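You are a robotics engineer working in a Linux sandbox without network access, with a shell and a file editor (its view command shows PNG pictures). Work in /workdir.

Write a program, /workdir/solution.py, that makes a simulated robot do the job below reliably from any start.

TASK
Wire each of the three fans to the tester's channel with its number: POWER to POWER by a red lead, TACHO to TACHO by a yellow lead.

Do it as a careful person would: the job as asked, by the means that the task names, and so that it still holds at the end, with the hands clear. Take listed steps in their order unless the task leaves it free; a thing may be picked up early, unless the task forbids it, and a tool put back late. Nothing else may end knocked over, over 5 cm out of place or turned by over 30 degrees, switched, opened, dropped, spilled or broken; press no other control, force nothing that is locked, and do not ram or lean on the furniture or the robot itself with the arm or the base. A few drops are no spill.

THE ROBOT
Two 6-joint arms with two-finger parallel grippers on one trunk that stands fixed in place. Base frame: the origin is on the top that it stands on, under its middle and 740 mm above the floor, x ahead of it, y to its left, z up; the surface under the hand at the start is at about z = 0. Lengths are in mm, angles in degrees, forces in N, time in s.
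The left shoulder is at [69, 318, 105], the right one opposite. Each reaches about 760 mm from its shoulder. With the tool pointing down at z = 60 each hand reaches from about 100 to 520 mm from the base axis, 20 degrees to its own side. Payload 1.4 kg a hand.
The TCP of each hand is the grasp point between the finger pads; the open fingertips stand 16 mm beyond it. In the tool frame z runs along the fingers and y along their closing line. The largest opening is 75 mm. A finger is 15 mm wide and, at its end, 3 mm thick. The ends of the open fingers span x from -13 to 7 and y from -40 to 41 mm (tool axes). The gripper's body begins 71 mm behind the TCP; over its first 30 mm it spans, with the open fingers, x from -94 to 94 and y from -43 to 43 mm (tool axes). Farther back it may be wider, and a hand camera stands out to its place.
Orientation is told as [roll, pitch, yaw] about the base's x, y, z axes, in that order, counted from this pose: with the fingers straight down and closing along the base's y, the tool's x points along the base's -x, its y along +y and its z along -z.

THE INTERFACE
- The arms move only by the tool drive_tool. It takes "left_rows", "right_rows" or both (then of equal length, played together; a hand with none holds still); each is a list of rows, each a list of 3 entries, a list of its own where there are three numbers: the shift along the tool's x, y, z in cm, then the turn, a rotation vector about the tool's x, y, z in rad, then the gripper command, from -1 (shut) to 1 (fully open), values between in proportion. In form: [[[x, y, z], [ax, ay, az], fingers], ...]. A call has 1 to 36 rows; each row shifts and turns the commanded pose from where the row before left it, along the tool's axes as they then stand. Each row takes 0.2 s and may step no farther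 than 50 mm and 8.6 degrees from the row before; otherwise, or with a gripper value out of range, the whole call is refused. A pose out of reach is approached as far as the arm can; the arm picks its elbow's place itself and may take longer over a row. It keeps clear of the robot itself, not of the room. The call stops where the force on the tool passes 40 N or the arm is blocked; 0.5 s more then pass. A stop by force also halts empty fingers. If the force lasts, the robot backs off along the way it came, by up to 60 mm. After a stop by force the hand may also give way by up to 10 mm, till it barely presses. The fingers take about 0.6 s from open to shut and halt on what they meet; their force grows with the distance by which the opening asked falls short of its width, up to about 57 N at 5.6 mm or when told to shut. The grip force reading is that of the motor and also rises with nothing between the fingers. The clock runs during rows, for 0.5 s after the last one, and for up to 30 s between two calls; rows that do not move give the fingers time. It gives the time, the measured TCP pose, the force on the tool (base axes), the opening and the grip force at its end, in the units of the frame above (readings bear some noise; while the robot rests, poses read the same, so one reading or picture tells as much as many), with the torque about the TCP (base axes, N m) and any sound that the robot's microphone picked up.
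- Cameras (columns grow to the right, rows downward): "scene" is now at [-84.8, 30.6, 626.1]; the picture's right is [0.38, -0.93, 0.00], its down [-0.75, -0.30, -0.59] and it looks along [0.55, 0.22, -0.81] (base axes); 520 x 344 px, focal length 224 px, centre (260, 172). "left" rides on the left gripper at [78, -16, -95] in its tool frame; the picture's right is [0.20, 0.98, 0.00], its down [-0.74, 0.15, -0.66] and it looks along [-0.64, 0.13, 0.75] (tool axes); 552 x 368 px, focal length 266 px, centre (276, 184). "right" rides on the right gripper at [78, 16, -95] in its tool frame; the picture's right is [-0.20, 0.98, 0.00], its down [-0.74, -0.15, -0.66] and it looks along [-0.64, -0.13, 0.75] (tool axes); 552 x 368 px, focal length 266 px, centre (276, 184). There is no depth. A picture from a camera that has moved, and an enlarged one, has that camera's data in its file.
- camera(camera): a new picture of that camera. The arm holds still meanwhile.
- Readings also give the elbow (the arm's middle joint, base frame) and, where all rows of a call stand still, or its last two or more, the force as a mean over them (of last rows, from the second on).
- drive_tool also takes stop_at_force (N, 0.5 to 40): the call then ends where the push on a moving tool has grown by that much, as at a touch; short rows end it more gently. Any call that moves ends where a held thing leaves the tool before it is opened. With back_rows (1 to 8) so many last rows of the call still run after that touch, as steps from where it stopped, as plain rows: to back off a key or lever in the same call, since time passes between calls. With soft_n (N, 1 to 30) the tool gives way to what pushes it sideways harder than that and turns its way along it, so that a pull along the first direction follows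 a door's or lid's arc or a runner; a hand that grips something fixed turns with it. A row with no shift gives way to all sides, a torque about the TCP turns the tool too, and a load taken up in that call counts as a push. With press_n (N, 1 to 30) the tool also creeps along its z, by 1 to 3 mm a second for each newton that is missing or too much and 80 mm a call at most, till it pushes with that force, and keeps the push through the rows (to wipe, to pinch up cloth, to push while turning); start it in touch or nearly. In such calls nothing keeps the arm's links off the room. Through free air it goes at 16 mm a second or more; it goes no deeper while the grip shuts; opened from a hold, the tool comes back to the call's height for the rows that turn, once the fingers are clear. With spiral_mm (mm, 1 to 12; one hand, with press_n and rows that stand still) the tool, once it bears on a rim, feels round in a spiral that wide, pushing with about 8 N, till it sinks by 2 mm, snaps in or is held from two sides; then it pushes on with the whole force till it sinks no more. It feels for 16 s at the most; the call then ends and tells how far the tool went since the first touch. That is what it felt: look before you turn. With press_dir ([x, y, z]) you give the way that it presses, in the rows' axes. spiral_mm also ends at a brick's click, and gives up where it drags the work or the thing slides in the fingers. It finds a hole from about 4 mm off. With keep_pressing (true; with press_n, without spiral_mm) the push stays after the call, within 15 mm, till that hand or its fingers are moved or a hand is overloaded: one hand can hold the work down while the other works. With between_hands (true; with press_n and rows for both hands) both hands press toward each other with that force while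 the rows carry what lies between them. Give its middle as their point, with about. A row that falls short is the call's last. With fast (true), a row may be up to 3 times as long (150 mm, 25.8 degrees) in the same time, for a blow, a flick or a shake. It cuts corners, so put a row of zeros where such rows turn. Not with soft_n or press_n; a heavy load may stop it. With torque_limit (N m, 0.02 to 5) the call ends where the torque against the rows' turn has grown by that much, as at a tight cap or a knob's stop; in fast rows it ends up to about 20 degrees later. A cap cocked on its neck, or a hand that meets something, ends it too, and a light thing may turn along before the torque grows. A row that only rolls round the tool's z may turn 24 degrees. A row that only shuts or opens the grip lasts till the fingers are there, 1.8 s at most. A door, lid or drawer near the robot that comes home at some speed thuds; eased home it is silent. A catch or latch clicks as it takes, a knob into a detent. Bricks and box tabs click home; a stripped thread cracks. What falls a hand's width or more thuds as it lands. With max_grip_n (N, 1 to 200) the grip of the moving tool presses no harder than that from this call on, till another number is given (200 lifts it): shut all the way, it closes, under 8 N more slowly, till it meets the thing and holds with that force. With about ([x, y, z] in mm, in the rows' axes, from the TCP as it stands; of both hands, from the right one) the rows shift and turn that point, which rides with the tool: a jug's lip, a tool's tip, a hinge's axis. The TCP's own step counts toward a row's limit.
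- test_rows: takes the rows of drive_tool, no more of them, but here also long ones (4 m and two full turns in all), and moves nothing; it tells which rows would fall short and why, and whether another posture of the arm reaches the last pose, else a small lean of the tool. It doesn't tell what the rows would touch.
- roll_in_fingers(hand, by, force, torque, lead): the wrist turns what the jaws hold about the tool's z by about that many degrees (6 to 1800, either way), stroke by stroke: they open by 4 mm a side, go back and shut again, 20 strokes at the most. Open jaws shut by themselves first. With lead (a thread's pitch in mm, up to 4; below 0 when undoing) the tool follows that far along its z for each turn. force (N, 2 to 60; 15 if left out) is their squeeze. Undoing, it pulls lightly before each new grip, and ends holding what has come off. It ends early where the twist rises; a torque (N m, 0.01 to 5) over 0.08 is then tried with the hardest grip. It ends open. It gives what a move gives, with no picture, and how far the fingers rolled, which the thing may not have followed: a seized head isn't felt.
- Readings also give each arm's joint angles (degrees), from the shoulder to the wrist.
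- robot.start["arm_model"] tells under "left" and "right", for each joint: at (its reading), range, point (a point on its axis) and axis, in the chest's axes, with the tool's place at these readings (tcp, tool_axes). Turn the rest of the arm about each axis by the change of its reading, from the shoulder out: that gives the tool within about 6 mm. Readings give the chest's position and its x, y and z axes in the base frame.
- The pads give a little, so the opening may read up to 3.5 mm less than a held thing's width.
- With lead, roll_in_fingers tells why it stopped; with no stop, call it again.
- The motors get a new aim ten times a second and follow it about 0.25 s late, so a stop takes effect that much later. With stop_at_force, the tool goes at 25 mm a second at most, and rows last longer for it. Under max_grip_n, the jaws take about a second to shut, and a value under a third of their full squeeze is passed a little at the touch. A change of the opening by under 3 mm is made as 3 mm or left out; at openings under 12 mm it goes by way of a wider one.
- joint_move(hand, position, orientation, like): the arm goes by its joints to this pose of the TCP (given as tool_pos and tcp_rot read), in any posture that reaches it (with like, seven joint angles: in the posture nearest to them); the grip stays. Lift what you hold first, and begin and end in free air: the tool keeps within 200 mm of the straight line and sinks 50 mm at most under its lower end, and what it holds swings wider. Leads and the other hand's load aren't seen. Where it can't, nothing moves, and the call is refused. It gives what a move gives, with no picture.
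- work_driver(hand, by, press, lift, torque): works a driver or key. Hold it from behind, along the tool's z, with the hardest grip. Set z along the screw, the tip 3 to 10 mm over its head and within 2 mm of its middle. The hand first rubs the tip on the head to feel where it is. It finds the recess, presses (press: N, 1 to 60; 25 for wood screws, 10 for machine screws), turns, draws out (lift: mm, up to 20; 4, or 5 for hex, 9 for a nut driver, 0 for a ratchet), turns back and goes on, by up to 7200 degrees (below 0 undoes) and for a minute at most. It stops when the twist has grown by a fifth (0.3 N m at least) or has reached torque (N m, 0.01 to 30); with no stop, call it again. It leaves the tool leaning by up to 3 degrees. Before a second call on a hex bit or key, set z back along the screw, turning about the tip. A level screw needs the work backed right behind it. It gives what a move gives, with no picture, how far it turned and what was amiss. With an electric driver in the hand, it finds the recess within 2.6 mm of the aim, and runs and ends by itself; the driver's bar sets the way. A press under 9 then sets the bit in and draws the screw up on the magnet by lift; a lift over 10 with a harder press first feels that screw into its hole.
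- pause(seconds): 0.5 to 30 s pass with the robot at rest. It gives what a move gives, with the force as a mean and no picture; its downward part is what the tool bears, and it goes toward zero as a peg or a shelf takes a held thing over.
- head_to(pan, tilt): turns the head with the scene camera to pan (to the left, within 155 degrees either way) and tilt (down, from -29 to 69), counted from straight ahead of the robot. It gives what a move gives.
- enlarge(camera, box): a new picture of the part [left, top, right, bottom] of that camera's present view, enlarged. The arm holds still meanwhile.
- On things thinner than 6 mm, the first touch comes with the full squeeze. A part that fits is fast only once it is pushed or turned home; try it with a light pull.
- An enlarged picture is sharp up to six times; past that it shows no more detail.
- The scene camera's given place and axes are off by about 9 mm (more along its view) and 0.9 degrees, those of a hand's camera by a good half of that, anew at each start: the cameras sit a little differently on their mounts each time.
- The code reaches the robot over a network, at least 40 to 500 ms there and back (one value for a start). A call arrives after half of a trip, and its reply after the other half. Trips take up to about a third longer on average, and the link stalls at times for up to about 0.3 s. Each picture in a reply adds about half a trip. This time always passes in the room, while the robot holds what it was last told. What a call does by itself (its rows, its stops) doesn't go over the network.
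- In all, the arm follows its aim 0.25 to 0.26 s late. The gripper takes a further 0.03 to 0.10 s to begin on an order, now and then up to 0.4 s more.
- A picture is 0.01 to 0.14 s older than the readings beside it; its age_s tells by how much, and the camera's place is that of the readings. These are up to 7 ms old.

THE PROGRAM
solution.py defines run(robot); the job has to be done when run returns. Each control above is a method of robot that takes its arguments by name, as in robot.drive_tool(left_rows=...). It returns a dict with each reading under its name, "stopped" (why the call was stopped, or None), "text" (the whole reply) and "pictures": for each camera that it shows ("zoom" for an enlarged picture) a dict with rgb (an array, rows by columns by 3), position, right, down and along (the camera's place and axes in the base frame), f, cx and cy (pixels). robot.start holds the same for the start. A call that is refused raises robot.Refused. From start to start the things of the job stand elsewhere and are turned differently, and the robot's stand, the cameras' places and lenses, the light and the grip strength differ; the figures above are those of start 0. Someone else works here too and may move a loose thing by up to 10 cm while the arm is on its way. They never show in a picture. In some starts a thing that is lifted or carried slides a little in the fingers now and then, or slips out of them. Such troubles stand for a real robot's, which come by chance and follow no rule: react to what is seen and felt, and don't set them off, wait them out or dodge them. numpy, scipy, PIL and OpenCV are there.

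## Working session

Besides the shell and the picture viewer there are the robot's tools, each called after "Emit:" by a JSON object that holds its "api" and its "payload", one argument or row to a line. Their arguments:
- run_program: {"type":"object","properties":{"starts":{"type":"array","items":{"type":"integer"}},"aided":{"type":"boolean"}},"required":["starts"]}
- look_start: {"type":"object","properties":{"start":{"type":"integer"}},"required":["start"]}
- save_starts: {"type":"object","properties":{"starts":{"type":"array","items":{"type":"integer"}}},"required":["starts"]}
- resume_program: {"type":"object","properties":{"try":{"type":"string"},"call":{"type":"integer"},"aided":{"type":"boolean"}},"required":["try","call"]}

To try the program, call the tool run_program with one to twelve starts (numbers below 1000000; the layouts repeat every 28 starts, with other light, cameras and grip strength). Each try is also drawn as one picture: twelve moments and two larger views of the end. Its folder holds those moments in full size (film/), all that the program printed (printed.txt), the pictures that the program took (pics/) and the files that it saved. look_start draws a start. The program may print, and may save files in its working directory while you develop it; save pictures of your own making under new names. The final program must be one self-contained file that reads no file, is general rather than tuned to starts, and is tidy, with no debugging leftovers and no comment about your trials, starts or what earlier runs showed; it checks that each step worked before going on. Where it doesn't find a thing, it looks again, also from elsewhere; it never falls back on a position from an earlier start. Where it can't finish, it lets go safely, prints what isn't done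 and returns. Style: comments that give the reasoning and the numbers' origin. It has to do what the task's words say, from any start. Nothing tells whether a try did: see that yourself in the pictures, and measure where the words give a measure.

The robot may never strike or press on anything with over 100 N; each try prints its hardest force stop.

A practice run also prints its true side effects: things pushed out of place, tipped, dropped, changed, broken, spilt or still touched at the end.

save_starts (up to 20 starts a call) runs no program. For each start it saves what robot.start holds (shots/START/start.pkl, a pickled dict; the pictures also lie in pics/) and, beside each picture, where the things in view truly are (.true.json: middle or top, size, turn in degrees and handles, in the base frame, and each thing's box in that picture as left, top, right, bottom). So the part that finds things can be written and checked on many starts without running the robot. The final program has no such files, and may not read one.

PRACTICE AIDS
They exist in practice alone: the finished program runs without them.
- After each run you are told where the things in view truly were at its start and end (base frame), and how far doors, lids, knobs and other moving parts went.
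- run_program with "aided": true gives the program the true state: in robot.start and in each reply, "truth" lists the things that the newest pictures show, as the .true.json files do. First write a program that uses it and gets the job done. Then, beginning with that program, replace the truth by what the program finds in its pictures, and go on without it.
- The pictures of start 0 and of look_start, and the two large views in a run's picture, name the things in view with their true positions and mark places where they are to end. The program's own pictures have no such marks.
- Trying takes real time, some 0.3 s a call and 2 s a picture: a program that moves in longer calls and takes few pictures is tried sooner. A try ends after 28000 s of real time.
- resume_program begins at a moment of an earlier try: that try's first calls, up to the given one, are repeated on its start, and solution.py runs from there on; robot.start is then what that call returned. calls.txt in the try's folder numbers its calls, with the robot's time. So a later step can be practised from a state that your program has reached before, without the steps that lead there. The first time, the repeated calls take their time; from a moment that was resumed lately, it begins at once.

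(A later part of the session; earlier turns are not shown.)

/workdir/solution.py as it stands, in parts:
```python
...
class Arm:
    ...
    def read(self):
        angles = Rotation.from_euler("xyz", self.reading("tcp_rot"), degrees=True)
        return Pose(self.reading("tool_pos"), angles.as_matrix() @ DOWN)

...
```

```bash
cd /workdir; ls; ls dev; cat dev/mk.sh; cat dev/p0_head.py; cat dev/p1_vision.py
```

```text
dev
ls.py
pics
runs
sheet.py
shots
solution.py
start0
topdown_truth.py
view
ba.npz
ba.py
ba2.py
ba3.py
c1.py
c2.py
c3.py
e10.py
e2.py
e3.py
e4.py
e5.py
e6.py
e7.py
e8.py
e9.py
kin.py
lib.py
mk.sh
p0_head.py
p1_vision.py
p2_arm.py
p3_look.py
spy.py
stations.pkl
t1.py
t2.py
t3.py
t4.py
t5.py
t6.py
t7.py
t8.py
t_kin.py
#!/bin/sh
cd /workdir/dev; cat p[0-9]_*.py spy.py $1 > ../solution.py
import cv2
import numpy as np
from scipy.optimize import least_squares
from scipy.spatial.transform import Rotation

X, Y, Z = np.eye(3)

PANEL_Z = 45.0
DISC_RADIUS = 12.55
JACKS = {(row, channel, colour): np.array([x, (2 - channel) * pitch + offset, PANEL_Z])
         for row, x, pitch in (("tester", 0.0, 100.0), ("fan", 140.6, 135.3))
         for channel in (1, 2, 3)
         for colour, offset in (("red", 26.0), ("yellow", -26.0))}
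BODY_LENGTH, BODY_WIDTH, BODY_ROUNDING = 28.0, 14.0, 3.1
RELIEF_LENGTH, RELIEF_RADII = 10.0, (4.4, 2.6)
PIN = {"red": 10.0, "yellow": 14.0}
FINGERTIP = np.array([4.0, 0.0, 15.5])


def unit(v):
    v = np.asarray(v, float)
    return v / np.linalg.norm(v, axis=-1, keepdims=True)


def turn(vector):
    return cv2.Rodrigues(np.radians(np.asarray(vector, float)))[0]


def turn_of(matrix):
    return np.degrees(Rotation.from_matrix(matrix).as_rotvec())


def heading(v):
    return float(np.degrees(np.arctan2(v[1], v[0])))


def wrap(angle):
    return (angle + 180) % 360 - 180


class Pose:
    def __init__(self, p, R):
        self.p, self.R = np.array(p, float), R

    def __matmul__(self, other):
        return Pose(self.p + self.R @ other.p, self.R @ other.R)

    def __call__(self, points):
        return np.asarray(points, float) @ self.R.T + self.p

    def inverse(self):
        return Pose(-self.R.T @ self.p, self.R.T)

    def shifted(self, shift):
        return Pose(self.p + shift, self.R)

    def nudged(self, d):
        return Pose(self.p + d[:3], turn(d[3:]) @ self.R)

    def offset_to(self, other):
        return np.r_[other.p - self.p, turn_of(other.R @ self.R.T)]


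class View:
    def __init__(self, picture, pose, gains=1.0):
        self.rgb = picture["rgb"].astype(np.float32) * np.float32(gains)
        self.f = picture["f"]
        self.centre = np.array([picture["cx"], picture["cy"]]) - 0.5
        self.size = np.array(self.rgb.shape[1::-1])
        self.pose = pose
        r, g, b = cv2.split(cv2.GaussianBlur(self.rgb, (0, 0), 0.7))
        self.tint = {"red": r - 1.4 * g + 0.4 * b, "yellow": 0.25 * r + 0.75 * g - b - 0.6 * np.maximum(g - r, 0),
                     "green": g - 0.7 * r - 0.3 * b}
        self.mask = {"red": (self.tint["red"] > 0.22 * r + 5) & (g - b < 0.35 * (r - g)),
                     "yellow": (self.tint["yellow"] > 0.3 * g + 6) & (r > 0.92 * g) & (r < 1.6 * g),
                     "green": self.tint["green"] > 0.12 * g + 2}
        self.light = (r + g + b) / 3
        self.mat_light = np.median(self.light[self.mask["green"]]) if self.mask["green"].mean() > 0.02 else 80.0

    def project(self, points, pose=None):
        pose = pose or self.pose
        q = (np.asarray(points, float) - pose.p) @ pose.R
        return self.centre + self.f * q[..., :2] / np.maximum(q[..., 2:], 1.0)

    def rays(self, uv, pose=None):
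        uv = np.asarray(uv, float)
        d = np.concatenate([(uv - self.centre) / self.f, np.ones(uv.shape[:-1] + (1,))], -1)
        return d @ (pose or self.pose).R.T

    def on_plane(self, uv, z, pose=None):
        pose = pose or self.pose
        d = self.rays(uv, pose)
        return pose.p + d * ((z - pose.p[2]) / np.minimum(d[..., 2:], -1e-3))

    def inside(self, uv, margin=0):
        return np.all((uv >= margin) & (uv <= self.size - 1 - margin), -1)

    def scale(self, point):
        return self.f / max((np.asarray(point) - self.pose.p) @ self.pose.R[:, 2], 1.0)


def sample(image, uv):
    uv = np.asarray(uv, np.float32)
    grid = uv.reshape(-1, uv.shape[-2], 2) if uv.ndim > 1 else uv.reshape(1, 1, 2)
    out = cv2.remap(image.astype(np.float32), grid, None, cv2.INTER_LINEAR)
    return out.reshape(uv.shape[:-1] + image.shape[2:])


def falling_edges(image, inner, outer, allowed):
    steps = np.linspace(0, 1, 41)
    uv = inner[:, None] + (outer - inner)[:, None] * steps[:, None]
    profile = sample(image, uv)
    drop = np.maximum(profile[:, :-2] - profile[:, 2:], 0)
    peak = np.argmax(drop * allowed(uv[:, 1:-1]), 1)
    rows, index = np.arange(len(peak)), np.arange(drop.shape[1])
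    weight = np.maximum(drop - 0.5 * drop[rows, peak][:, None], 0)
    gaps = np.cumsum(weight == 0, 1)
    weight = weight * (gaps == gaps[rows, peak][:, None])
    at = ((weight * index).sum(1) / (weight.sum(1) + 1e-9) + 1) / 40
    found = (drop * allowed(uv[:, 1:-1]))[rows, peak] > 0
    return inner + (outer - inner) * at[:, None], found & (at > 0.08) & (at < 0.92)


def plane_grid(low, high, z, step):
    xs, ys = np.arange(low[0], high[0], step), np.arange(low[1], high[1], step)
    return np.stack(np.broadcast_arrays(xs[:, None], ys[None], z), -1)


def disc_scores(view, grid, step):
    uv = view.project(grid)
    n = int(20 / step)
    radius = np.hypot(*np.mgrid[-n:n + 1, -n:n + 1]) * step
    disc, ring = radius < DISC_RADIUS - 1, (radius > DISC_RADIUS + 2) & (radius < DISC_RADIUS + 7)
    mean = lambda image, shape: cv2.filter2D(sample(image, uv), -1, (shape / shape.sum()).astype(np.float32))
    mat = mean(view.mask["green"], ring)
    return {colour: np.maximum(mean(view.mask[colour], disc) - mean(view.mask[colour], ring) - mat, 0)
            for colour in PIN}


def disc_edges(view, reach):
    edges, centres = [np.zeros((0, 2))], [np.zeros((0, 3))]
    for (_, _, colour), jack in JACKS.items():
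        pixel = 1 / view.scale(jack)
        if not view.inside(view.project(jack), -DISC_RADIUS / pixel) or pixel > 4 or pixel < 0.02:
            continue
        span = min(reach + 3 * pixel, 8.0)
        inner, outer = (view.project(jack + SPOKES * (DISC_RADIUS + d)) for d in (-span, span))
        uv, found = falling_edges(view.tint[colour], inner, outer, lambda uv: 1.0)
        skip = unit(outer - inner) * (2.5 + 0.3 / pixel)
        within, beyond = (sample(view.tint[colour], uv + s) for s in (-skip, skip))
        bright_in, bright_out = (sample(view.light, uv + s) for s in (-skip, skip))
        found &= view.inside(uv + skip) & view.inside(uv - skip) & (within > 0.15 * bright_in + 5)
        found &= (np.abs(beyond) < 0.35 * within) & (bright_out > 0.95 * bright_in)
        if found.sum() >= 10:
            edges.append(uv[found])
            centres.append(np.tile(jack, (found.sum(), 1)))
    return np.vstack(edges), np.vstack(centres)


def disc_middles(view, search):
    step, n = 2.0, int(search / 2)
    grid = plane_grid((-80, -240), (220, 240), PANEL_Z, step)
    scores = disc_scores(view, grid, step)
    pairs = []
    for (_, _, colour), jack in JACKS.items():
        i, j = np.round((jack - grid[0, 0])[:2] / step).astype(int)
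        window = np.s_[i - n:i + n + 1, j - n:j + n + 1]
        score = scores[colour][window]
        if score.max() > 0.55:
            pairs.append((jack, view.project(grid[window][score > 0.95 * score.max()].mean(0))))
    return pairs


def locate_camera(view, search):
    """Correct view.pose by the jacks' discs. Returns the number of rim points that fit."""
    guess, sigma = view.pose, np.array([8.0] * 3 + [2.0] * 3)
    starts = [np.zeros(6)]
    pairs = disc_middles(view, search)
    if pairs:
        jacks, middles = (np.array(a) for a in zip(*pairs))
        d = np.zeros(6)
        for tolerance in (30, 10, 5, 3, 3):
            d = improve(lambda d: (view.on_plane(middles, PANEL_Z, guess.nudged(d)) - jacks)[:, :2].ravel(),
                        d, sigma, 2.0, tolerance)
        starts.append(d)
    best = (0, guess)
    for d in starts:
        for reach in (6.0, 4.0, 2.0, 1.0):
            view.pose = guess.nudged(d)
            uv, centres = disc_edges(view, reach)
            if len(uv) == 0:
                break
            pixel = np.linalg.norm(centres - view.pose.p, axis=1) / view.f

            def misfit(d):
                radius = np.linalg.norm(view.on_plane(uv, PANEL_Z, guess.nudged(d)) - centres, axis=1)
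                return (radius - DISC_RADIUS + 0.4 * pixel) / (0.05 + 0.4 * pixel)

            for tolerance in (8, 4, 2, 1.5):
                d = improve(misfit, d, sigma, 3.0, tolerance * reach)
        else:
            best = max(best, (int((np.abs(misfit(d)) < 2.5).sum()), guess.nudged(d)), key=lambda c: c[0])
    view.pose = best[1]
    return best[0]


def improve(misfit, d, sigma, noise, tolerance):
    r = misfit(d)
    jacobian = np.array([misfit(d + 0.01 * e) - r for e in np.eye(len(d))]).T / 0.01
    weighted = jacobian.T / (noise ** 2 * (1 + (r / tolerance) ** 2))
    return d - np.linalg.solve(weighted @ jacobian + np.diag(sigma ** -2.0), weighted @ r + d / sigma ** 2)


def plug_shapes():
    ball = unit(np.array([p for p in np.mgrid[-4:5, -4:5, -4:5].reshape(3, -1).T if np.abs(p).max() == 4]) + 1e-6)
    half = np.array([BODY_WIDTH, BODY_WIDTH, BODY_LENGTH]) / 2
    body = np.vstack([sign * (half - BODY_ROUNDING + BODY_ROUNDING * ball[(ball >= 0).all(1)])
                      for sign in np.mgrid[-1:2:2, -1:2:2, -1:2:2].reshape(3, -1).T]) - Z * half[2]
    relief = np.vstack([SPOKES * radius - Z * (BODY_LENGTH + depth)
                        for radius, depth in zip(RELIEF_RADII, (0, RELIEF_LENGTH))])
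    return body, relief


SPOKES = np.array([turn(Z * a)[:, 0] for a in np.arange(0, 360, 7.5)])
BODY_SHAPE, RELIEF_SHAPE = plug_shapes()


def nearest_on_silhouette(view, plug, shape, uv):
    corners = view.project(plug(shape))
    first = cv2.convexHull(corners.astype(np.float32), returnPoints=False)[:, 0]
    second = np.roll(first, -1)
    edges = corners[second] - corners[first] + 1e-9
    normals = unit(edges[:, ::-1] * [1, -1])
    distances = uv @ normals.T - (corners[first] * normals).sum(1)
    k = distances.argmax(1)
    share = np.clip(((uv - corners[first[k]]) * edges[k]).sum(1) / (edges[k] ** 2).sum(1), 0, 1)[:, None]
    return distances.max(1), shape[first[k]] * (1 - share) + shape[second[k]] * share, normals[k]


def outline(view, colour, region):
    contour = max(cv2.findContours(region.astype(np.uint8), cv2.RETR_EXTERNAL, cv2.CHAIN_APPROX_NONE)[0], key=len)
    points = contour[:, 0].astype(float)
    n = int(np.clip(len(points) / 80, 2, 5))
    tangent = np.roll(points, -n, 0) - np.roll(points, n, 0) + 1e-6
    across = unit(tangent[:, ::-1] * [-1, 1]) * (n + 1)
    uv, found = falling_edges(view.tint[colour], points - across, points + across, lambda uv: 1.0)
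    uv = uv[found & view.inside(uv, 2)]
    return uv[::len(uv) // 160 + 1]


def fit_plug(view, uv, guess, sigma, gripped=False):
    d, scale = np.zeros(6), view.scale(guess.p)
    noise = 0.3 + 0.03 * scale
    for tolerance in np.geomspace(5, 0.1, 14) * scale:
        plug = guess.nudged(d)
        body, relief = (nearest_on_silhouette(view, plug, shape, uv) for shape in (BODY_SHAPE, RELIEF_SHAPE))
        notch = (plug.inverse()(view.pose.p)[2] < -BODY_LENGTH) & (-relief[0] > body[0])
        points, normals = (np.where(notch[:, None], relief[k], body[k]) for k in (1, 2))
        used = ~(gripped & ~notch & (np.abs(points[:, 1]) > 4.0) & (points[:, 2] < -8))

        def misfit(d):
            return ((uv - view.project(guess.nudged(d)(points))) * normals).sum(1)[used]

        d = improve(misfit, d, np.asarray(sigma, float), 3 * noise, max(tolerance, 1.5 * noise))
    return guess.nudged(d), float(np.mean(np.abs(misfit(d)) < 2.5 * noise))


def held_plug(view, colour, guess):
    """view.pose in the tool frame"""
    px = view.scale(guess.p)
    kernel = cv2.getStructuringElement(cv2.MORPH_ELLIPSE, (int(3 * px) | 1,) * 2)
    count, labels = cv2.connectedComponents(cv2.morphologyEx(view.mask[colour].astype(np.uint8), cv2.MORPH_OPEN, kernel))
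    probes = view.project(guess(np.c_[np.zeros((20, 2)), np.linspace(-24, -4, 20)])).round().astype(int)
    hits = np.bincount(labels[probes[:, 1].clip(0, view.size[1] - 1), probes[:, 0].clip(0, view.size[0] - 1)], minlength=2)
    if hits[1:].max() < 4:
        return None, 0.0
    region = labels == 1 + hits[1:].argmax()
    region = cv2.dilate(region.astype(np.uint8), kernel) & view.mask[colour]
    middle = np.argwhere(region).mean(0)[::-1]
    shift = (middle - view.project(guess([0, 0, -13]))) / px
    guess = guess.shifted(view.pose.R[:, :2] @ shift)
    return fit_plug(view, outline(view, colour, region), guess, [10, 10, 10, 0.5, 30, 0.5], gripped=True)


def mount_error(view, opening):
    """view.pose in the tool frame; the shift of the camera that puts the two fingertips where they are seen"""
    px = view.scale(FINGERTIP)
    colour = cv2.GaussianBlur(view.rgb, (0, 0), 0.3 * px)
    grey = np.ptp(colour, axis=2) < 0.25 * colour.max(2) + 5
    dark = view.light < 0.5 * view.mat_light + 45
    kernel = cv2.getStructuringElement(cv2.MORPH_ELLIPSE, (int(1.6 * px) | 1,) * 2)
    _, labels = cv2.connectedComponents(cv2.morphologyEx((grey & dark).astype(np.uint8), cv2.MORPH_OPEN, kernel))
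    tips = FINGERTIP + np.outer([-1, 1], Y) * (opening / 2 + 1.5)
    seen = []
    for tip in tips:
        expected, shank = view.project(tip), view.project(tip + np.outer(np.linspace(25, 55, 10), [-0.2, 0, -1]))
        columns, rows = np.clip(shank, 0, view.size - 1).astype(int).T
        label = np.bincount(labels[rows, columns], minlength=2)[1:].argmax() + 1
        points = np.argwhere(labels == label)[:, ::-1]
        points = points[np.linalg.norm(points - expected, axis=1) < 25 * px]
        if len(points) == 0:
            return None
        ahead = points @ unit(expected - shank[-1])
        seen.append(points[ahead > ahead.max() - 1.0 * px].mean(0))
    misfit = lambda d: (view.project(tips - d) - seen).ravel() / px
    d = np.zeros(3)
    for _ in range(4):
        d = improve(misfit, d, np.full(3, 10.0), 0.3, 100)
    return d if np.abs(misfit(d)).max() < 1.0 and np.abs(d).max() < 14 else None


def find_station(view):
    step, low = 3.0, np.array([-100.0, -750.0])
    scores = disc_scores(view, plane_grid(low, (800, 750), PANEL_Z, step), step)
    best = (0.0, None)
    for yaw in np.arange(-90, 90.1, 1.5):
        axes = turn(Z * yaw)
        total = sum(np.roll(scores[colour], -np.round((axes @ jack)[:2] / step).astype(int), (0, 1))
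                    for (_, _, colour), jack in JACKS.items())
        if total.max() > best[0]:
            best = (total.max(), Pose(np.r_[low + step * np.array(np.unravel_index(total.argmax(), total.shape)), 0], axes))
    return best


def lying(shoulder, direction):
    along = turn(Z * direction)[:, 0]
    return Pose(shoulder, np.array([Z, np.cross(along, Z), along]).T)


def _patch(along, across):
    return np.array([[0, b, a + BODY_LENGTH / 2] for a in along for b in across], float)


PLUG_PATTERN = (("colour", 1.0, _patch((-25, -20, -14, -8, -3), (-4, 0, 4))),
                ("colour", -0.4, _patch((-33.5, -35), (-1, 1))),
                ("dark", 0.4, _patch((-32, -34, -36), (-2, 0, 2))),
                ("colour", 0.2, _patch((-41, -43, -45), (0,))),
                ("colour", -0.4, _patch((7, 10, 13), (-3, 0, 3))),
                ("colour", -0.6, _patch((-22, -14, -6), (-15, 15))))


def spot_plugs(view, colour, height=BODY_WIDTH / 2):
    mask = view.mask[colour]
    depth = cv2.distanceTransform(mask.astype(np.uint8), cv2.DIST_L2, 3)
    uv = np.argwhere(depth > 1.2)[:, ::-1]
    uv = uv[unit(view.rays(uv))[:, 2] < -0.3]
    centres = view.on_plane(uv, height)
    thickness = depth[uv[:, 1], uv[:, 0]] * ((centres - view.pose.p) @ view.pose.R[:, 2]) / view.f
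    centres = centres[(thickness > 3.5) & (thickness < 16)]
    centres = centres[np.unique(np.round(centres / 1.5), axis=0, return_index=True)[1]][:20000]
    if len(centres) == 0:
        return []
    maps = {"colour": mask, "dark": np.clip(2.2 - 2.6 * view.light / view.mat_light, 0, 1) * ~view.mask["green"]}
    directions = np.arange(0, 360, 10)
    scores = np.zeros((len(centres), len(directions)))
    for k, direction in enumerate(directions):
        axes = lying(0 * Z, direction).R
        for name, weight, points in PLUG_PATTERN:
            scores[:, k] += weight * sample(maps[name], view.project(centres[:, None] + points @ axes.T)).mean(1)
    found = []
    while scores.max() > 1.0:
        i, k = np.unravel_index(scores.argmax(), scores.shape)
        plug = lying(centres[i], directions[k])
        found.append((float(scores[i, k]), plug.shifted(plug.R[:, 2] * BODY_LENGTH / 2)))
        scores[body_distance(found[-1][1].inverse()(centres)) < 4] = 0
    return found


def body_distance(q):
    half = np.array([BODY_WIDTH, BODY_WIDTH, BODY_LENGTH]) / 2
    return np.linalg.norm(np.maximum(np.abs(q + Z * half[2]) - half, 0), axis=-1)


def refine_plug(view, colour, guess, sigma, gripped=False):
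    px = view.scale(guess.p)
    near = np.zeros(view.light.shape, np.uint8)
    cv2.fillConvexPoly(near, cv2.convexHull(view.project(guess(BODY_SHAPE)).round().astype(np.int32)), 1)
    disc = lambda mm: cv2.getStructuringElement(cv2.MORPH_ELLIPSE, (int(mm * px) | 1,) * 2)
    solid = cv2.morphologyEx(view.mask[colour].astype(np.uint8), cv2.MORPH_OPEN, disc(6))
    region = cv2.dilate(solid, disc(4)) & view.mask[colour] & cv2.dilate(near, disc(12))
    if region.sum() < 0.4 * max(near.sum(), 30):
        return guess, 0.0
    uv = outline(view, colour, region)
    return fit_plug(view, uv, guess, sigma, gripped) if len(uv) >= 20 else (guess, 0.0)
```

```bash
cd /workdir; cat dev/p2_arm.py; cat dev/p3_look.py
```

```text
DOWN = np.diag([-1.0, 1.0, -1.0])
ARM_BASE = {"left": np.array([60.0, 300.0, 105.0]), "right": np.array([60.0, -300.0, 105.0])}
SHOULDER, UPPER_ARM, FOREARM, FOREARM_BEND, WRIST = 20.0, 264.0, 252.2, 13.76, 74.0
WRIST_TO_TCP = np.array([44.0, 0.0, 166.3])
JOINT_RANGE = np.array([[-140, -88, 20, -88, -88, -118], [140, 118, 175, 88, 88, 118]])
FULL_OPENING = 75.0
FOLDED = np.array([-35.0, 112.0, 84.0, 0.0, 0.0])

STATION_BOXES = np.array([[[-43, -155, 0], [27, 155, PANEL_Z]], [[97, -206, 0], [282, 206, 5]],
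                          [[222, -200, 0], [282, 200, 140]]]
                         + [[[103, y - 50, 0], [164, y + 50, PANEL_Z]] for y in (-135, 0, 135)], float)


class Trouble(Exception):
    """A step didn't work out."""


def tool_axes(yaw, tilt=0.0):
    return turn(Z * yaw) @ turn(-Y * tilt) @ DOWN


def forward(side, q):
    swing = turn(Z * q[0])
    slopes = np.radians([q[1], q[1] + q[2] - FOREARM_BEND, q[1] + q[2] + q[3]])
    links = np.array([np.sin(slopes), 0 * slopes, np.cos(slopes)]).T * [[UPPER_ARM], [FOREARM], [WRIST]]
    joints = ARM_BASE[side] + (SHOULDER * X + np.cumsum(links, 0)) @ swing.T
    axes = swing @ turn(Y * (q[1] + q[2] + q[3])) @ turn(X * q[4]) @ turn(Z * q[5])
    return Pose(joints[-1] + axes @ WRIST_TO_TCP, axes), joints


def inverse(side, pose):
    wrist = pose(-WRIST_TO_TCP) - ARM_BASE[side]
    swing = heading(wrist)
    m = turn(-Z * swing) @ pose.R
    slope = (np.degrees(np.arctan2(m[0, 2], m[2, 2])) + 45) % 360 - 45
    r = np.hypot(*wrist[:2]) - SHOULDER - WRIST * np.sin(np.radians(slope))
    z = wrist[2] - WRIST * np.cos(np.radians(slope))
    cosine = np.clip((r * r + z * z - UPPER_ARM ** 2 - FOREARM ** 2) / (2 * UPPER_ARM * FOREARM), -1, 1)
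    bend = np.arccos(cosine)
    lift = np.degrees(np.arctan2(r, z) - np.arctan2(FOREARM * np.sin(bend), UPPER_ARM + FOREARM * cosine))
    elbow = np.degrees(bend) + FOREARM_BEND
    return np.array([swing, lift, elbow, slope - lift - elbow, np.degrees(np.arcsin(np.clip(-m[1, 2], -1, 1))),
                     np.degrees(np.arctan2(m[1, 0], m[1, 1]))])


def slack(q):
    return float(min((q - JOINT_RANGE[0]).min(), (JOINT_RANGE[1] - q).min()))


def straight(start, goal, step=30.0):
    d = start.offset_to(goal)
    n = int(np.ceil(max(np.linalg.norm(d[:3]) / step, np.linalg.norm(d[3:]) / min(7.0, step), 1)))
    return [start.nudged(d * i / n) for i in range(1, n + 1)]


def box_distance(points, boxes):
    d = np.abs(points[:, None] - boxes.mean(1)) - np.ptp(boxes, axis=1) / 2
    return (np.linalg.norm(np.maximum(d, 0), axis=-1) + np.minimum(d.max(-1), 0)).min(1)


def picture_pose(picture):
    axes = np.array([picture["right"], picture["down"], picture["along"]], float).T
    return Pose(picture["position"], Rotation.from_matrix(axes).as_matrix())


class Arm:
    def __init__(self, rig, side):
        self.rig, self.side = rig, side
        self.aim = self.read
        self.opening = FULL_OPENING
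        self.held = None
        picture = rig.call("camera", camera=side)["pictures"][side]
        self.mount = self.read.inverse() @ picture_pose(picture)
        self.lens = View(picture, self.mount)
        self.errors = np.zeros(9)
        self.sightings = []

    def reading(self, name):
        return self.rig.reply[f"{self.side}_{name}"]

    @property
    def read(self):
        angles = Rotation.from_euler("xyz", self.reading("tcp_rot"), degrees=True)
        return Pose(self.reading("tool_pos"), angles.as_matrix() @ DOWN)

    def station(self, errors=None):
        e = self.errors if errors is None else errors
        return self.rig.station.nudged(np.array([e[6], e[7], 0, 0, 0, e[8]]))

    def place(self, q, errors=None):
        e = self.errors if errors is None else errors
        return self.station(e).inverse() @ forward(self.side, q + e[:6])[0]

    def joints_for(self, goal):
        return inverse(self.side, self.station() @ goal) - self.errors[:6]

    @property
    def joints(self):
        return inverse(self.side, self.read)

    @property
    def here(self):
        return self.place(self.joints)

    @property
    def target(self):
        return self.place(inverse(self.side, self.aim))

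    @property
    def base(self):
        return self.station().inverse()(ARM_BASE[self.side])

    def learn(self, seen):
        self.sightings = self.sightings[-15:] + [(self.joints, seen)]
        noise = np.tile([4.0] * 3 + [1.0] * 3, (len(self.sightings), 1))
        noise[-1] /= 30

        def misfit(e):
            return (np.array([pose.offset_to(self.place(q, e)) for q, pose in self.sightings]) / noise).ravel()

        for _ in range(2):
            self.errors = improve(misfit, self.errors, np.array([2.0] * 6 + [12, 12, 1.5]), 1.0, 1e3)

    def spheres(self, opening):
        w = opening / 2
        finger = [[5, w + 2, 14, 2], [-11, w + 2, 8, 2], [0, w + 5, -15, 7], [-22, w + 5, -15, 7],
                  [-3, w + 12, -42, 10], [-45, w + 12, -42, 10], [-8, 29, -72, 18], [-44, 29, -72, 18], [-80, 29, -72, 18]]
        camera = self.mount.p + [7, 0, -9]
        rest = [[-44, 0, -120, 35], [-44, 0, -166, 40], [*camera, 18], [45, camera[1], -112, 8]]
        if self.held:
            rest += [[*self.held([0, 0, z]), 7] for z in (-10, 7)]
        return np.vstack([finger, np.array(finger) * [1, -1, 1, 1], rest])

    def clearance(self, q, opening=None):
        pose, joints = forward(self.side, q + self.errors[:6])
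        spheres = self.spheres(self.opening if opening is None else opening)
        points = np.vstack([pose(spheres[:, :3]), joints, (joints[0] + joints[1]) / 2])
        radii = np.r_[spheres[:, 3], 45, 45, 45, 35]
        posts = np.linalg.norm(points[:-4, None, :2] - self.rig.posts[:, :2], axis=2) - self.rig.posts[:, 2]
        posts = np.maximum(posts, points[:-4, None, 2] - self.rig.posts[:, 3]).min(1) - radii[:-4]
        points = self.station().inverse()(points)
        mat = (points[:, 2] - radii)[radii > 7]
        return float(min((box_distance(points, self.rig.obstacles()) - radii).min(), mat.min(), posts.min()))

    def drive(self, poses, **options):
        for first in range(0, len(poses), 36):
            rows = []
            for pose in poses[first:first + 36]:
                step = self.aim.inverse() @ pose
                rows.append([(step.p / 10).tolist(), np.radians(turn_of(step.R)).tolist(),
                             2 * self.opening / FULL_OPENING - 1])
                self.aim = pose
            reply = self.rig.call("drive_tool", **{self.side + "_rows": rows}, **options)
            if reply["stopped"] or "out of reach" in reply["text"]:
                self.aim = self.read
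                return False
        return True

    def through(self, postures, speed=1.0):
        poses, start = [], inverse(self.side, self.aim)
        for end in postures:
            coarse = [forward(self.side, start + (end - start) * s)[0] for s in np.linspace(0, 1, 11)]
            steps = np.reshape([a.offset_to(b) for a, b in zip(coarse, coarse[1:])], (-1, 2, 3))
            n = int(10 * (np.linalg.norm(steps, axis=2) / [35.0, 7.0]).max() / speed) + 1
            poses += [forward(self.side, start + (end - start) * i / n)[0] for i in range(1, n + 1)]
            start = end
        if not self.drive(poses):
            raise Trouble("the arm was stopped on its way")

    def go(self, *goals, step=20.0):
        poses, start = [], self.aim
        for goal in goals:
            poses += straight(start, forward(self.side, self.joints_for(goal))[0], step)
            start = poses[-1]
        if not self.drive(poses):
            raise Trouble("the arm was stopped")

    def correct(self, goal, step=6.0):
        self.go(self.target.nudged(self.here.offset_to(goal)), step=step)

    def travel(self, goal, speed=1.0):
        start, end = inverse(self.side, self.aim), self.joints_for(goal)
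        wanted = min(20.0, self.clearance(start) - 1, self.clearance(end) - 1)
        raised = lambda q, by: np.maximum(q - [0, by, 0, 0, 0, 0], JOINT_RANGE[0] + 10)
        best = (-np.inf, None)
        for first, last in sorted(((a, b) for a in range(0, 41, 8) for b in range(0, 41, 8)), key=sum):
            way = [start] + [raised(start, first)] * (first > 0) + [raised(end, last)] * (last > 0) + [end]
            room = min(self.clearance(a + (b - a) * s) for a, b in zip(way, way[1:])
                       for s in np.linspace(0, 1, int(np.abs(b - a).max() / 4) + 2))
            best = max(best, (room, way), key=lambda c: c[0])
            if room >= wanted:
                break
        if best[0] < min(wanted, 3.0):
            raise Trouble("no clear way for the arm")
        self.through(best[1][1:], speed)

    def fold(self, offset=0.0):
        """Park: drawn in over the base, and square to the station, so that neither hand nor elbow is near it."""
        bearing = heading(self.rig.station([100, 0, 0]) - ARM_BASE[self.side])
        now = inverse(self.side, self.aim)
        swing = min((bearing - 90, bearing + 90), key=lambda a: abs(a - now[0]) + 1000 * (abs(a) > 125))
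        self.through([np.r_[now[0], FOLDED], np.r_[np.clip(swing + offset, -130, 130), FOLDED]])

    def calibrate(self):
        for offset in (0, 25, -25, 50, -50):
            self.fold(offset)
            view = self.look(self.here(FINGERTIP), 150)
            view.pose = self.mount
            error = mount_error(view, self.reading("width"))
            if error is not None:
                self.mount = self.lens.pose = self.mount.shifted(error)
                return error

    def grip(self, opening, force=None):
        self.opening = opening
        self.drive([self.aim], **({"max_grip_n": force} if force else {}))
        return self.reading("width")

    def look(self, point=None, span=None):
        here = self.here
        picture = self.rig.picture(self.side, self.lens, None if point is None else here.inverse()(point), span)
        return View(picture, here @ self.mount)

    def orient(self, search=30):
        view = self.look()
        rim_points = locate_camera(view, search)
        if rim_points >= 60:
            self.learn(view.pose @ self.mount.inverse())
        view.pose = self.here @ self.mount
        return view, rim_points


class Rig:
    def __init__(self, robot):
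        self.robot, self.reply = robot, robot.start
        self.sounds = []
        self.station = None
        self.seated = set()
        self.posts = np.array([[0, 0, 35, 700]] + [[*base[:2], 50, 150] for base in ARM_BASE.values()], float)
        self.arms = {side: Arm(self, side) for side in ARM_BASE}

    def call(self, control, **arguments):
        reply = getattr(self.robot, control)(**arguments)
        if "left_tool_pos" in reply:
            self.reply = reply
        self.sounds += [word for word in ("snap", "pop") if word in str(reply.get("heard", ""))]
        return reply

    def obstacles(self):
        plugs = [[JACKS[jack] - [9, 9, 0], JACKS[jack] + [9, 9, 45]] for jack in self.seated]
        return np.vstack([STATION_BOXES, np.reshape(plugs, (-1, 2, 3))])

    def picture(self, camera, lens, point, span):
        if point is None:
            return self.call("camera", camera=camera)["pictures"][camera]
        half = lens.size / 2 * np.clip(span * lens.scale(point) / lens.size[0], 1 / 6, 1)
        middle = np.clip(lens.project(point), half, lens.size - half)
        box = np.r_[middle - half, middle + half].round().astype(int).tolist()
        return self.call("enlarge", camera=camera, box=box)["pictures"]["zoom"]


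def in_sight(arm, pose, points, q):
    """How well the hand's camera would see each point, 0 to 1."""
    camera = pose @ arm.mount
    lens = arm.lens
    uv = lens.project(points, camera)
    tips = lens.project(FINGERTIP + np.outer([-1, 1], Y) * (arm.opening / 2))
    fingers = (uv[:, 1] > tips[:, 1].min() - 12) & (np.abs(uv[:, 0] - tips[:, 0].mean()) < 110 + 0.9 * (uv[:, 1] - tips[:, 1].min()))
    sight = camera.p - points
    distance = np.linalg.norm(sight, axis=1)
    along = points[:, None] + sight[:, None] * np.array([0.04, 0.08, 0.15, 0.25, 0.4, 0.6])[:, None]
    hidden = (box_distance(along.reshape(-1, 3), STATION_BOXES) < 0).reshape(len(points), -1).any(1)
    hidden |= (np.linalg.norm(along[..., :2] - arm.base[:2], axis=2) < 55).any(1)
    ahead = -sight @ camera.R[:, 2] > 0
    quality = np.clip((sight[:, 2] / distance - 0.4) / 0.4, 0, 1) * np.clip(330 / distance, 0, 1)
    return quality * (lens.inside(uv, 20) & ahead & ~fingers & ~hidden)


def viewpoint(arm, points, weights, distances=(260, 340)):
    centre = np.average(points, 0, weights)
    middle = unit(np.r_[(np.array([276, 105]) - arm.lens.centre) / arm.lens.f, 1])
    aimed = turn(unit(np.cross(middle, Z)) * np.degrees(np.arccos(middle[2])))
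    now, best = arm.joints, (0.0, None, None)
    for distance in distances:
        for slant, bearing in [(0, 0)] + [(s, b) for s in (18, 36, 50) for b in range(0, 360, 30)]:
            for roll in range(0, 360, 20):
                axes = turn(Z * bearing) @ turn(Y * (180 - slant)) @ turn(Z * roll)
                pose = Pose(centre - distance * axes[:, 2], axes @ aimed) @ arm.mount.inverse()
                q = arm.joints_for(pose)
                if slack(q) < 6 or pose.p[2] < 130:
                    continue
                seen = in_sight(arm, pose, points, q)
                worth = np.average(seen, weights=weights) * (1 - np.abs(q - now).max() / 1500)
                if worth > best[0] and arm.clearance(q) > 40:
                    best = (worth, pose, seen)
    if best[1] is None:
        raise Trouble("no place to look from")
    return best[1:]


def beside_station(side):
    points = plane_grid((-150, 110), (380, 400), BODY_WIDTH / 2, 35).reshape(-1, 3) * [1, side, 1]
    return points[box_distance(points, STATION_BOXES) > 15]
```

```bash
cd /workdir; cat dev/spy.py; cat dev/lib.py; cat dev/e10.py; cat ls.py
```

```text
import pickle as _pickle, time as _time
class Spy:
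    "development only: logs calls and pictures"
    def __init__(s,robot):
        s._r=robot; s.start=robot.start; s.Refused=robot.Refused; s.log=[]; s.n=0; s.last=robot.start; s.quiet=False
    def __getattr__(s,name):
        f=getattr(s._r,name)
        def call(**kw):
            o=f(**kw); s.n+=1
            if o.get('pictures'):
                for k,p in o['pictures'].items():
                    p=dict(p); p.update(cam=kw.get('camera',k),truth=o.get('truth'),n=s.n,r={k:v for k,v in s.last.items() if k not in('pictures','text','arm_model','truth')})
                    s.log.append(p)
                    if s.quiet is None: print(f'  [{s.n}] pic {len(s.log)-1} {p["cam"]}')
            if 'left_tool_pos' in o:
                s.last=o
                h='right' if 'right_rows' in kw or kw.get('hand')=='right' else 'left'
                extra=[l for l in o['text'].split('\n') if l.split(':')[0] not in o and l.strip()]+[f'{k}={o[k]}' for k in o if k not in s.start and k!='truth' and 'allow' not in k and not k.startswith('stopped') and ('mean' not in k or h in k)]
                if not s.quiet or extra or o['stopped']: print(f'  [{s.n}] {name[:5]} {h[0]} t{o["clock"]} {o[h+"_tool_pos"]} {o[h+"_tcp_rot"]} F{o[h+"_wrist_force"]} w{o[h+"_width"]} g{o[h+"_grip_force"]}',{k:v for k,v in kw.items() if 'rows' not in k and k!='press_dir'} or '',o['stopped'] or '',extra or '')
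            return o
        return call
    def save(s): _pickle.dump(s.log,open('log.pkl','wb'))
    def plugs(s,near=None,r=60):
        T=s.log[-1]['truth'] or []
        return [(t['name'][0],t['centre'],t.get('yaw'),t.get('tilt')) for t in T if 'plug' in t['name'] and (near is None or np.linalg.norm(np.array(t['centre'])-near)<r)]
import glob,pickle,time,sys
for _f in sorted(glob.glob('/workdir/dev/p[0-9]_*.py')): exec(compile(open(_f).read(),_f,'exec'))
def log(n,s='*'):
    L=pickle.load(open(glob.glob(f'/workdir/runs/{n:03d}_start{s}')[0]+'/log.pkl','rb'))
    for p in L:
        if p['rgb'].ndim==1: p['rgb']=cv2.imdecode(p['rgb'],1)
    return L
def tool_of(p,h=None):
    r=p['r']; h=h or p['cam']; return Pose(r[h+'_tool_pos'],Rotation.from_euler('xyz',r[h+'_tcp_rot'],degrees=True).as_matrix()@DOWN)
np.set_printoptions(suppress=True,linewidth=200)
def run(robot):
    spy=Spy(robot); spy.quiet=True; rig=Rig(spy); out=[]
    try:
        p=robot.start['pictures']['scene']; score,rig.station=find_station(View(p,picture_pose(p)))
        for a in rig.arms.values():
            a.through([a.joints-[0,15,0,0,0,0]])
        near,far=sorted(rig.arms.values(),key=lambda a:np.linalg.norm(a.base))
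        print([np.round(a.calibrate(),1) for a in (far,near)])
        J=np.array(list(JACKS.values()))
        def rec(tag,search=30):
            b=near.here; v,n=near.orient(search); spy.log[-1].update(tag=tag,pose=(v.pose.p,v.pose.R),mount=(near.mount.p,near.mount.R),here=(near.here.p,near.here.R),rim=n,station=(near.station().p,near.station().R))
            out.append(f'{tag[:3]} {n} {np.linalg.norm(b.offset_to(near.here).reshape(2,3),axis=1).round(1)}')
        t=_time.time(); pose,seen=viewpoint(near,J,np.ones(12)); near.travel(pose); rec('station',45)
        for side in (1,-1):
            pts=beside_station(side); w=np.ones(len(pts))
            for k in range(2):
                pose,seen=viewpoint(near,pts,w); w=w*(1-seen)**2+1e-3; near.travel(pose); rec('survey')
        for jack,yaw,tilt in ((('tester',1,'red'),0,25),(('fan',1,'red'),-20,25),(('fan',3,'yellow'),20,25),(('tester',3,'yellow'),0,25)):
            near.travel(Pose(JACKS[jack]+Z*90,tool_axes(yaw,tilt))); rec('jack')
    finally: spy.save(); print(*out); print(near.errors.round(1))
import sys,glob,pickle,cv2,numpy as np
a=sys.argv[1].split('s'); d=glob.glob(f'/workdir/runs/{int(a[0]):03d}_start'+(a[1] if len(a)>1 else '*'))[0]
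L=pickle.load(open(d+'/log.pkl','rb'))
idx=[]
for a in sys.argv[2].split(','):
    if ':' in a:
        p=[int(x) if x else None for x in a.split(':')]; idx+=list(range(len(L)))[slice(*p)]
    else: idx.append(int(a)%len(L))
cols=int(sys.argv[3]) if len(sys.argv)>3 else 3; sc=float(sys.argv[4]) if len(sys.argv)>4 else 1
w,h=int(552*sc),int(368*sc); W=np.zeros((h*((len(idx)+cols-1)//cols),w*cols,3),'u1')
for k,i in enumerate(idx):
    im=L[i]['rgb']
    if im.ndim==1: im=cv2.imdecode(im,1)
    s=min(w/im.shape[1],h/im.shape[0]); im=cv2.resize(im,(int(im.shape[1]*s),int(im.shape[0]*s)),interpolation=cv2.INTER_AREA if s<1 else cv2.INTER_CUBIC).copy()
    cv2.putText(im,f"{i} [{L[i].get('n')}]",(3,14),0,.5,(255,255,255),1)
    W[k//cols*h:k//cols*h+im.shape[0],k%cols*w:k%cols*w+im.shape[1]]=im
cv2.imwrite('/workdir/view/a.png',W[...,::-1]); print(len(L))
```

```bash
cd /workdir; sh dev/mk.sh e10.py; python -c "import ast;ast.parse(open('solution.py').read())"; cat dev/e7.py; cat dev/e5.py
```

```text
def run(robot):
    spy=Spy(robot); rig=Rig(spy); L,R=rig.arms['left'],rig.arms['right']
    L.opening=0; L.aim=Pose([270.27,167.3,125.57],tool_axes(0,25))
    try:
        R.swing(Pose([260,-60,130],tool_axes(90,35)))
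        ST=Pose([275.7,192.9,0],np.eye(3)); jack=JACKS['tester',2,'yellow']; col='yellow'
        hold=Pose([2,-3,30],turn(Y*25))
        def measure():
            nonlocal hold
            v=L.look([0,0,15],70); v.pose=L.mount; h,q=held_plug(v,col,hold); 
            v=L.look(); g=v.pose=ST.inverse()@v.pose; n,_=locate_camera(v,30,10,3)
            if q>.7: hold=h
            T=v.pose@L.mount.inverse(); P=T@hold
            print('hold',hold.p.round(1),turn_of(hold.R).round(1),round(q,2),'n',n,'tip',(P(Z*PIN[col])-jack).round(1),'axis',np.degrees(P.R[:2,2]).round(1),'cam',g.offset_to(v.pose).round(1),spy.plugs(L.pose.p))
            return T,P
        def side():
            v=R.look(R.pose.inverse()(ST(jack)+[0,0,15]),90)
        for gap in (15,6,6,3,3,3):
            T,P=measure()
            goal=Pose(jack+Z*(PIN[col]+gap),tool_axes(0,0))@hold.inverse()
            L.go(L.aim@(T.inverse()@goal),step=5)
        T,P=measure(); side()
        d=hold.R[:,2].tolist()
        L.follow([L.aim]*10,press_n=10,press_dir=d); measure(); side(); print(rig.reply['text'])
        L.follow([L.aim]*10,press_n=25,press_dir=d,spiral_mm=4); measure(); side(); print(rig.reply['text'])
    finally: spy.save()
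def run(robot):
    b=Bot2(robot); h='left'
    b.go('right',[300,-400,200],tool(0,20),joint=True)
    b.go(h,[250,350,200],tool(0,20),joint=True)
    a=np.array([np.cos(np.radians(67)),np.sin(np.radians(67)),0])
    P=np.array([230,-16,0])-4*a+[-1,-3,0]
    R=tool(67-180,0)
    b.g[h]=G(36)
    b.go(h,P+[0,0,120],R,joint=True)
    b.go(h,P+[0,0,35],R)
    b.go(h,P+[0,0,14],R,step=7)
    b.grip(h,-1,max_grip_n=20)
    b.go(h,P+[0,0,100],R)
    b.go(h,[345,150,110],tool(0,30),joint=True)
    b.go('right',[335,-110,150],tool(90,35),joint=True)
    b.go('right',[335,-110,75],tool(90,35))
    piv=np.array([0,0,10.]); L=31; wall=302+4
    def at(beta,tilt,push=0):
        R=tool(0,tilt); Q=np.array([wall+2+L*np.cos(np.radians(beta))-push,150,14+L*np.sin(np.radians(beta))])
        return Q-R@piv,R
    b.go(h,at(30,30,-8)[0]+[0,0,40],tool(0,30))
    b.go(h,*at(30,30,-8))
    b.grip(h,-1,max_grip_n=3); scene_zoom(b,[320,150,40],110,'right')
    for beta,tilt,push in ((30,30,4),(45,30,10),(60,28,14),(70,22,14),(80,16,14),(90,10,14),(90,8,22),(90,8,30)):
        b.go(h,*at(beta,tilt,push),step=3); scene_zoom(b,[320,150,40],110,'right')
    b.grip(h,-1,max_grip_n=60); scene_zoom(b,[320,150,40],110,'right')
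    b.step(h,[50,0,0]); scene_zoom(b,[320,150,40],110,'right')
    b.step(h,[0,0,50]); scene_zoom(b,b.pose(h)[0],100,h); b.pic(h); b.pic('right'); scene_zoom(b,[300,50,50],500)
    b.save()
```

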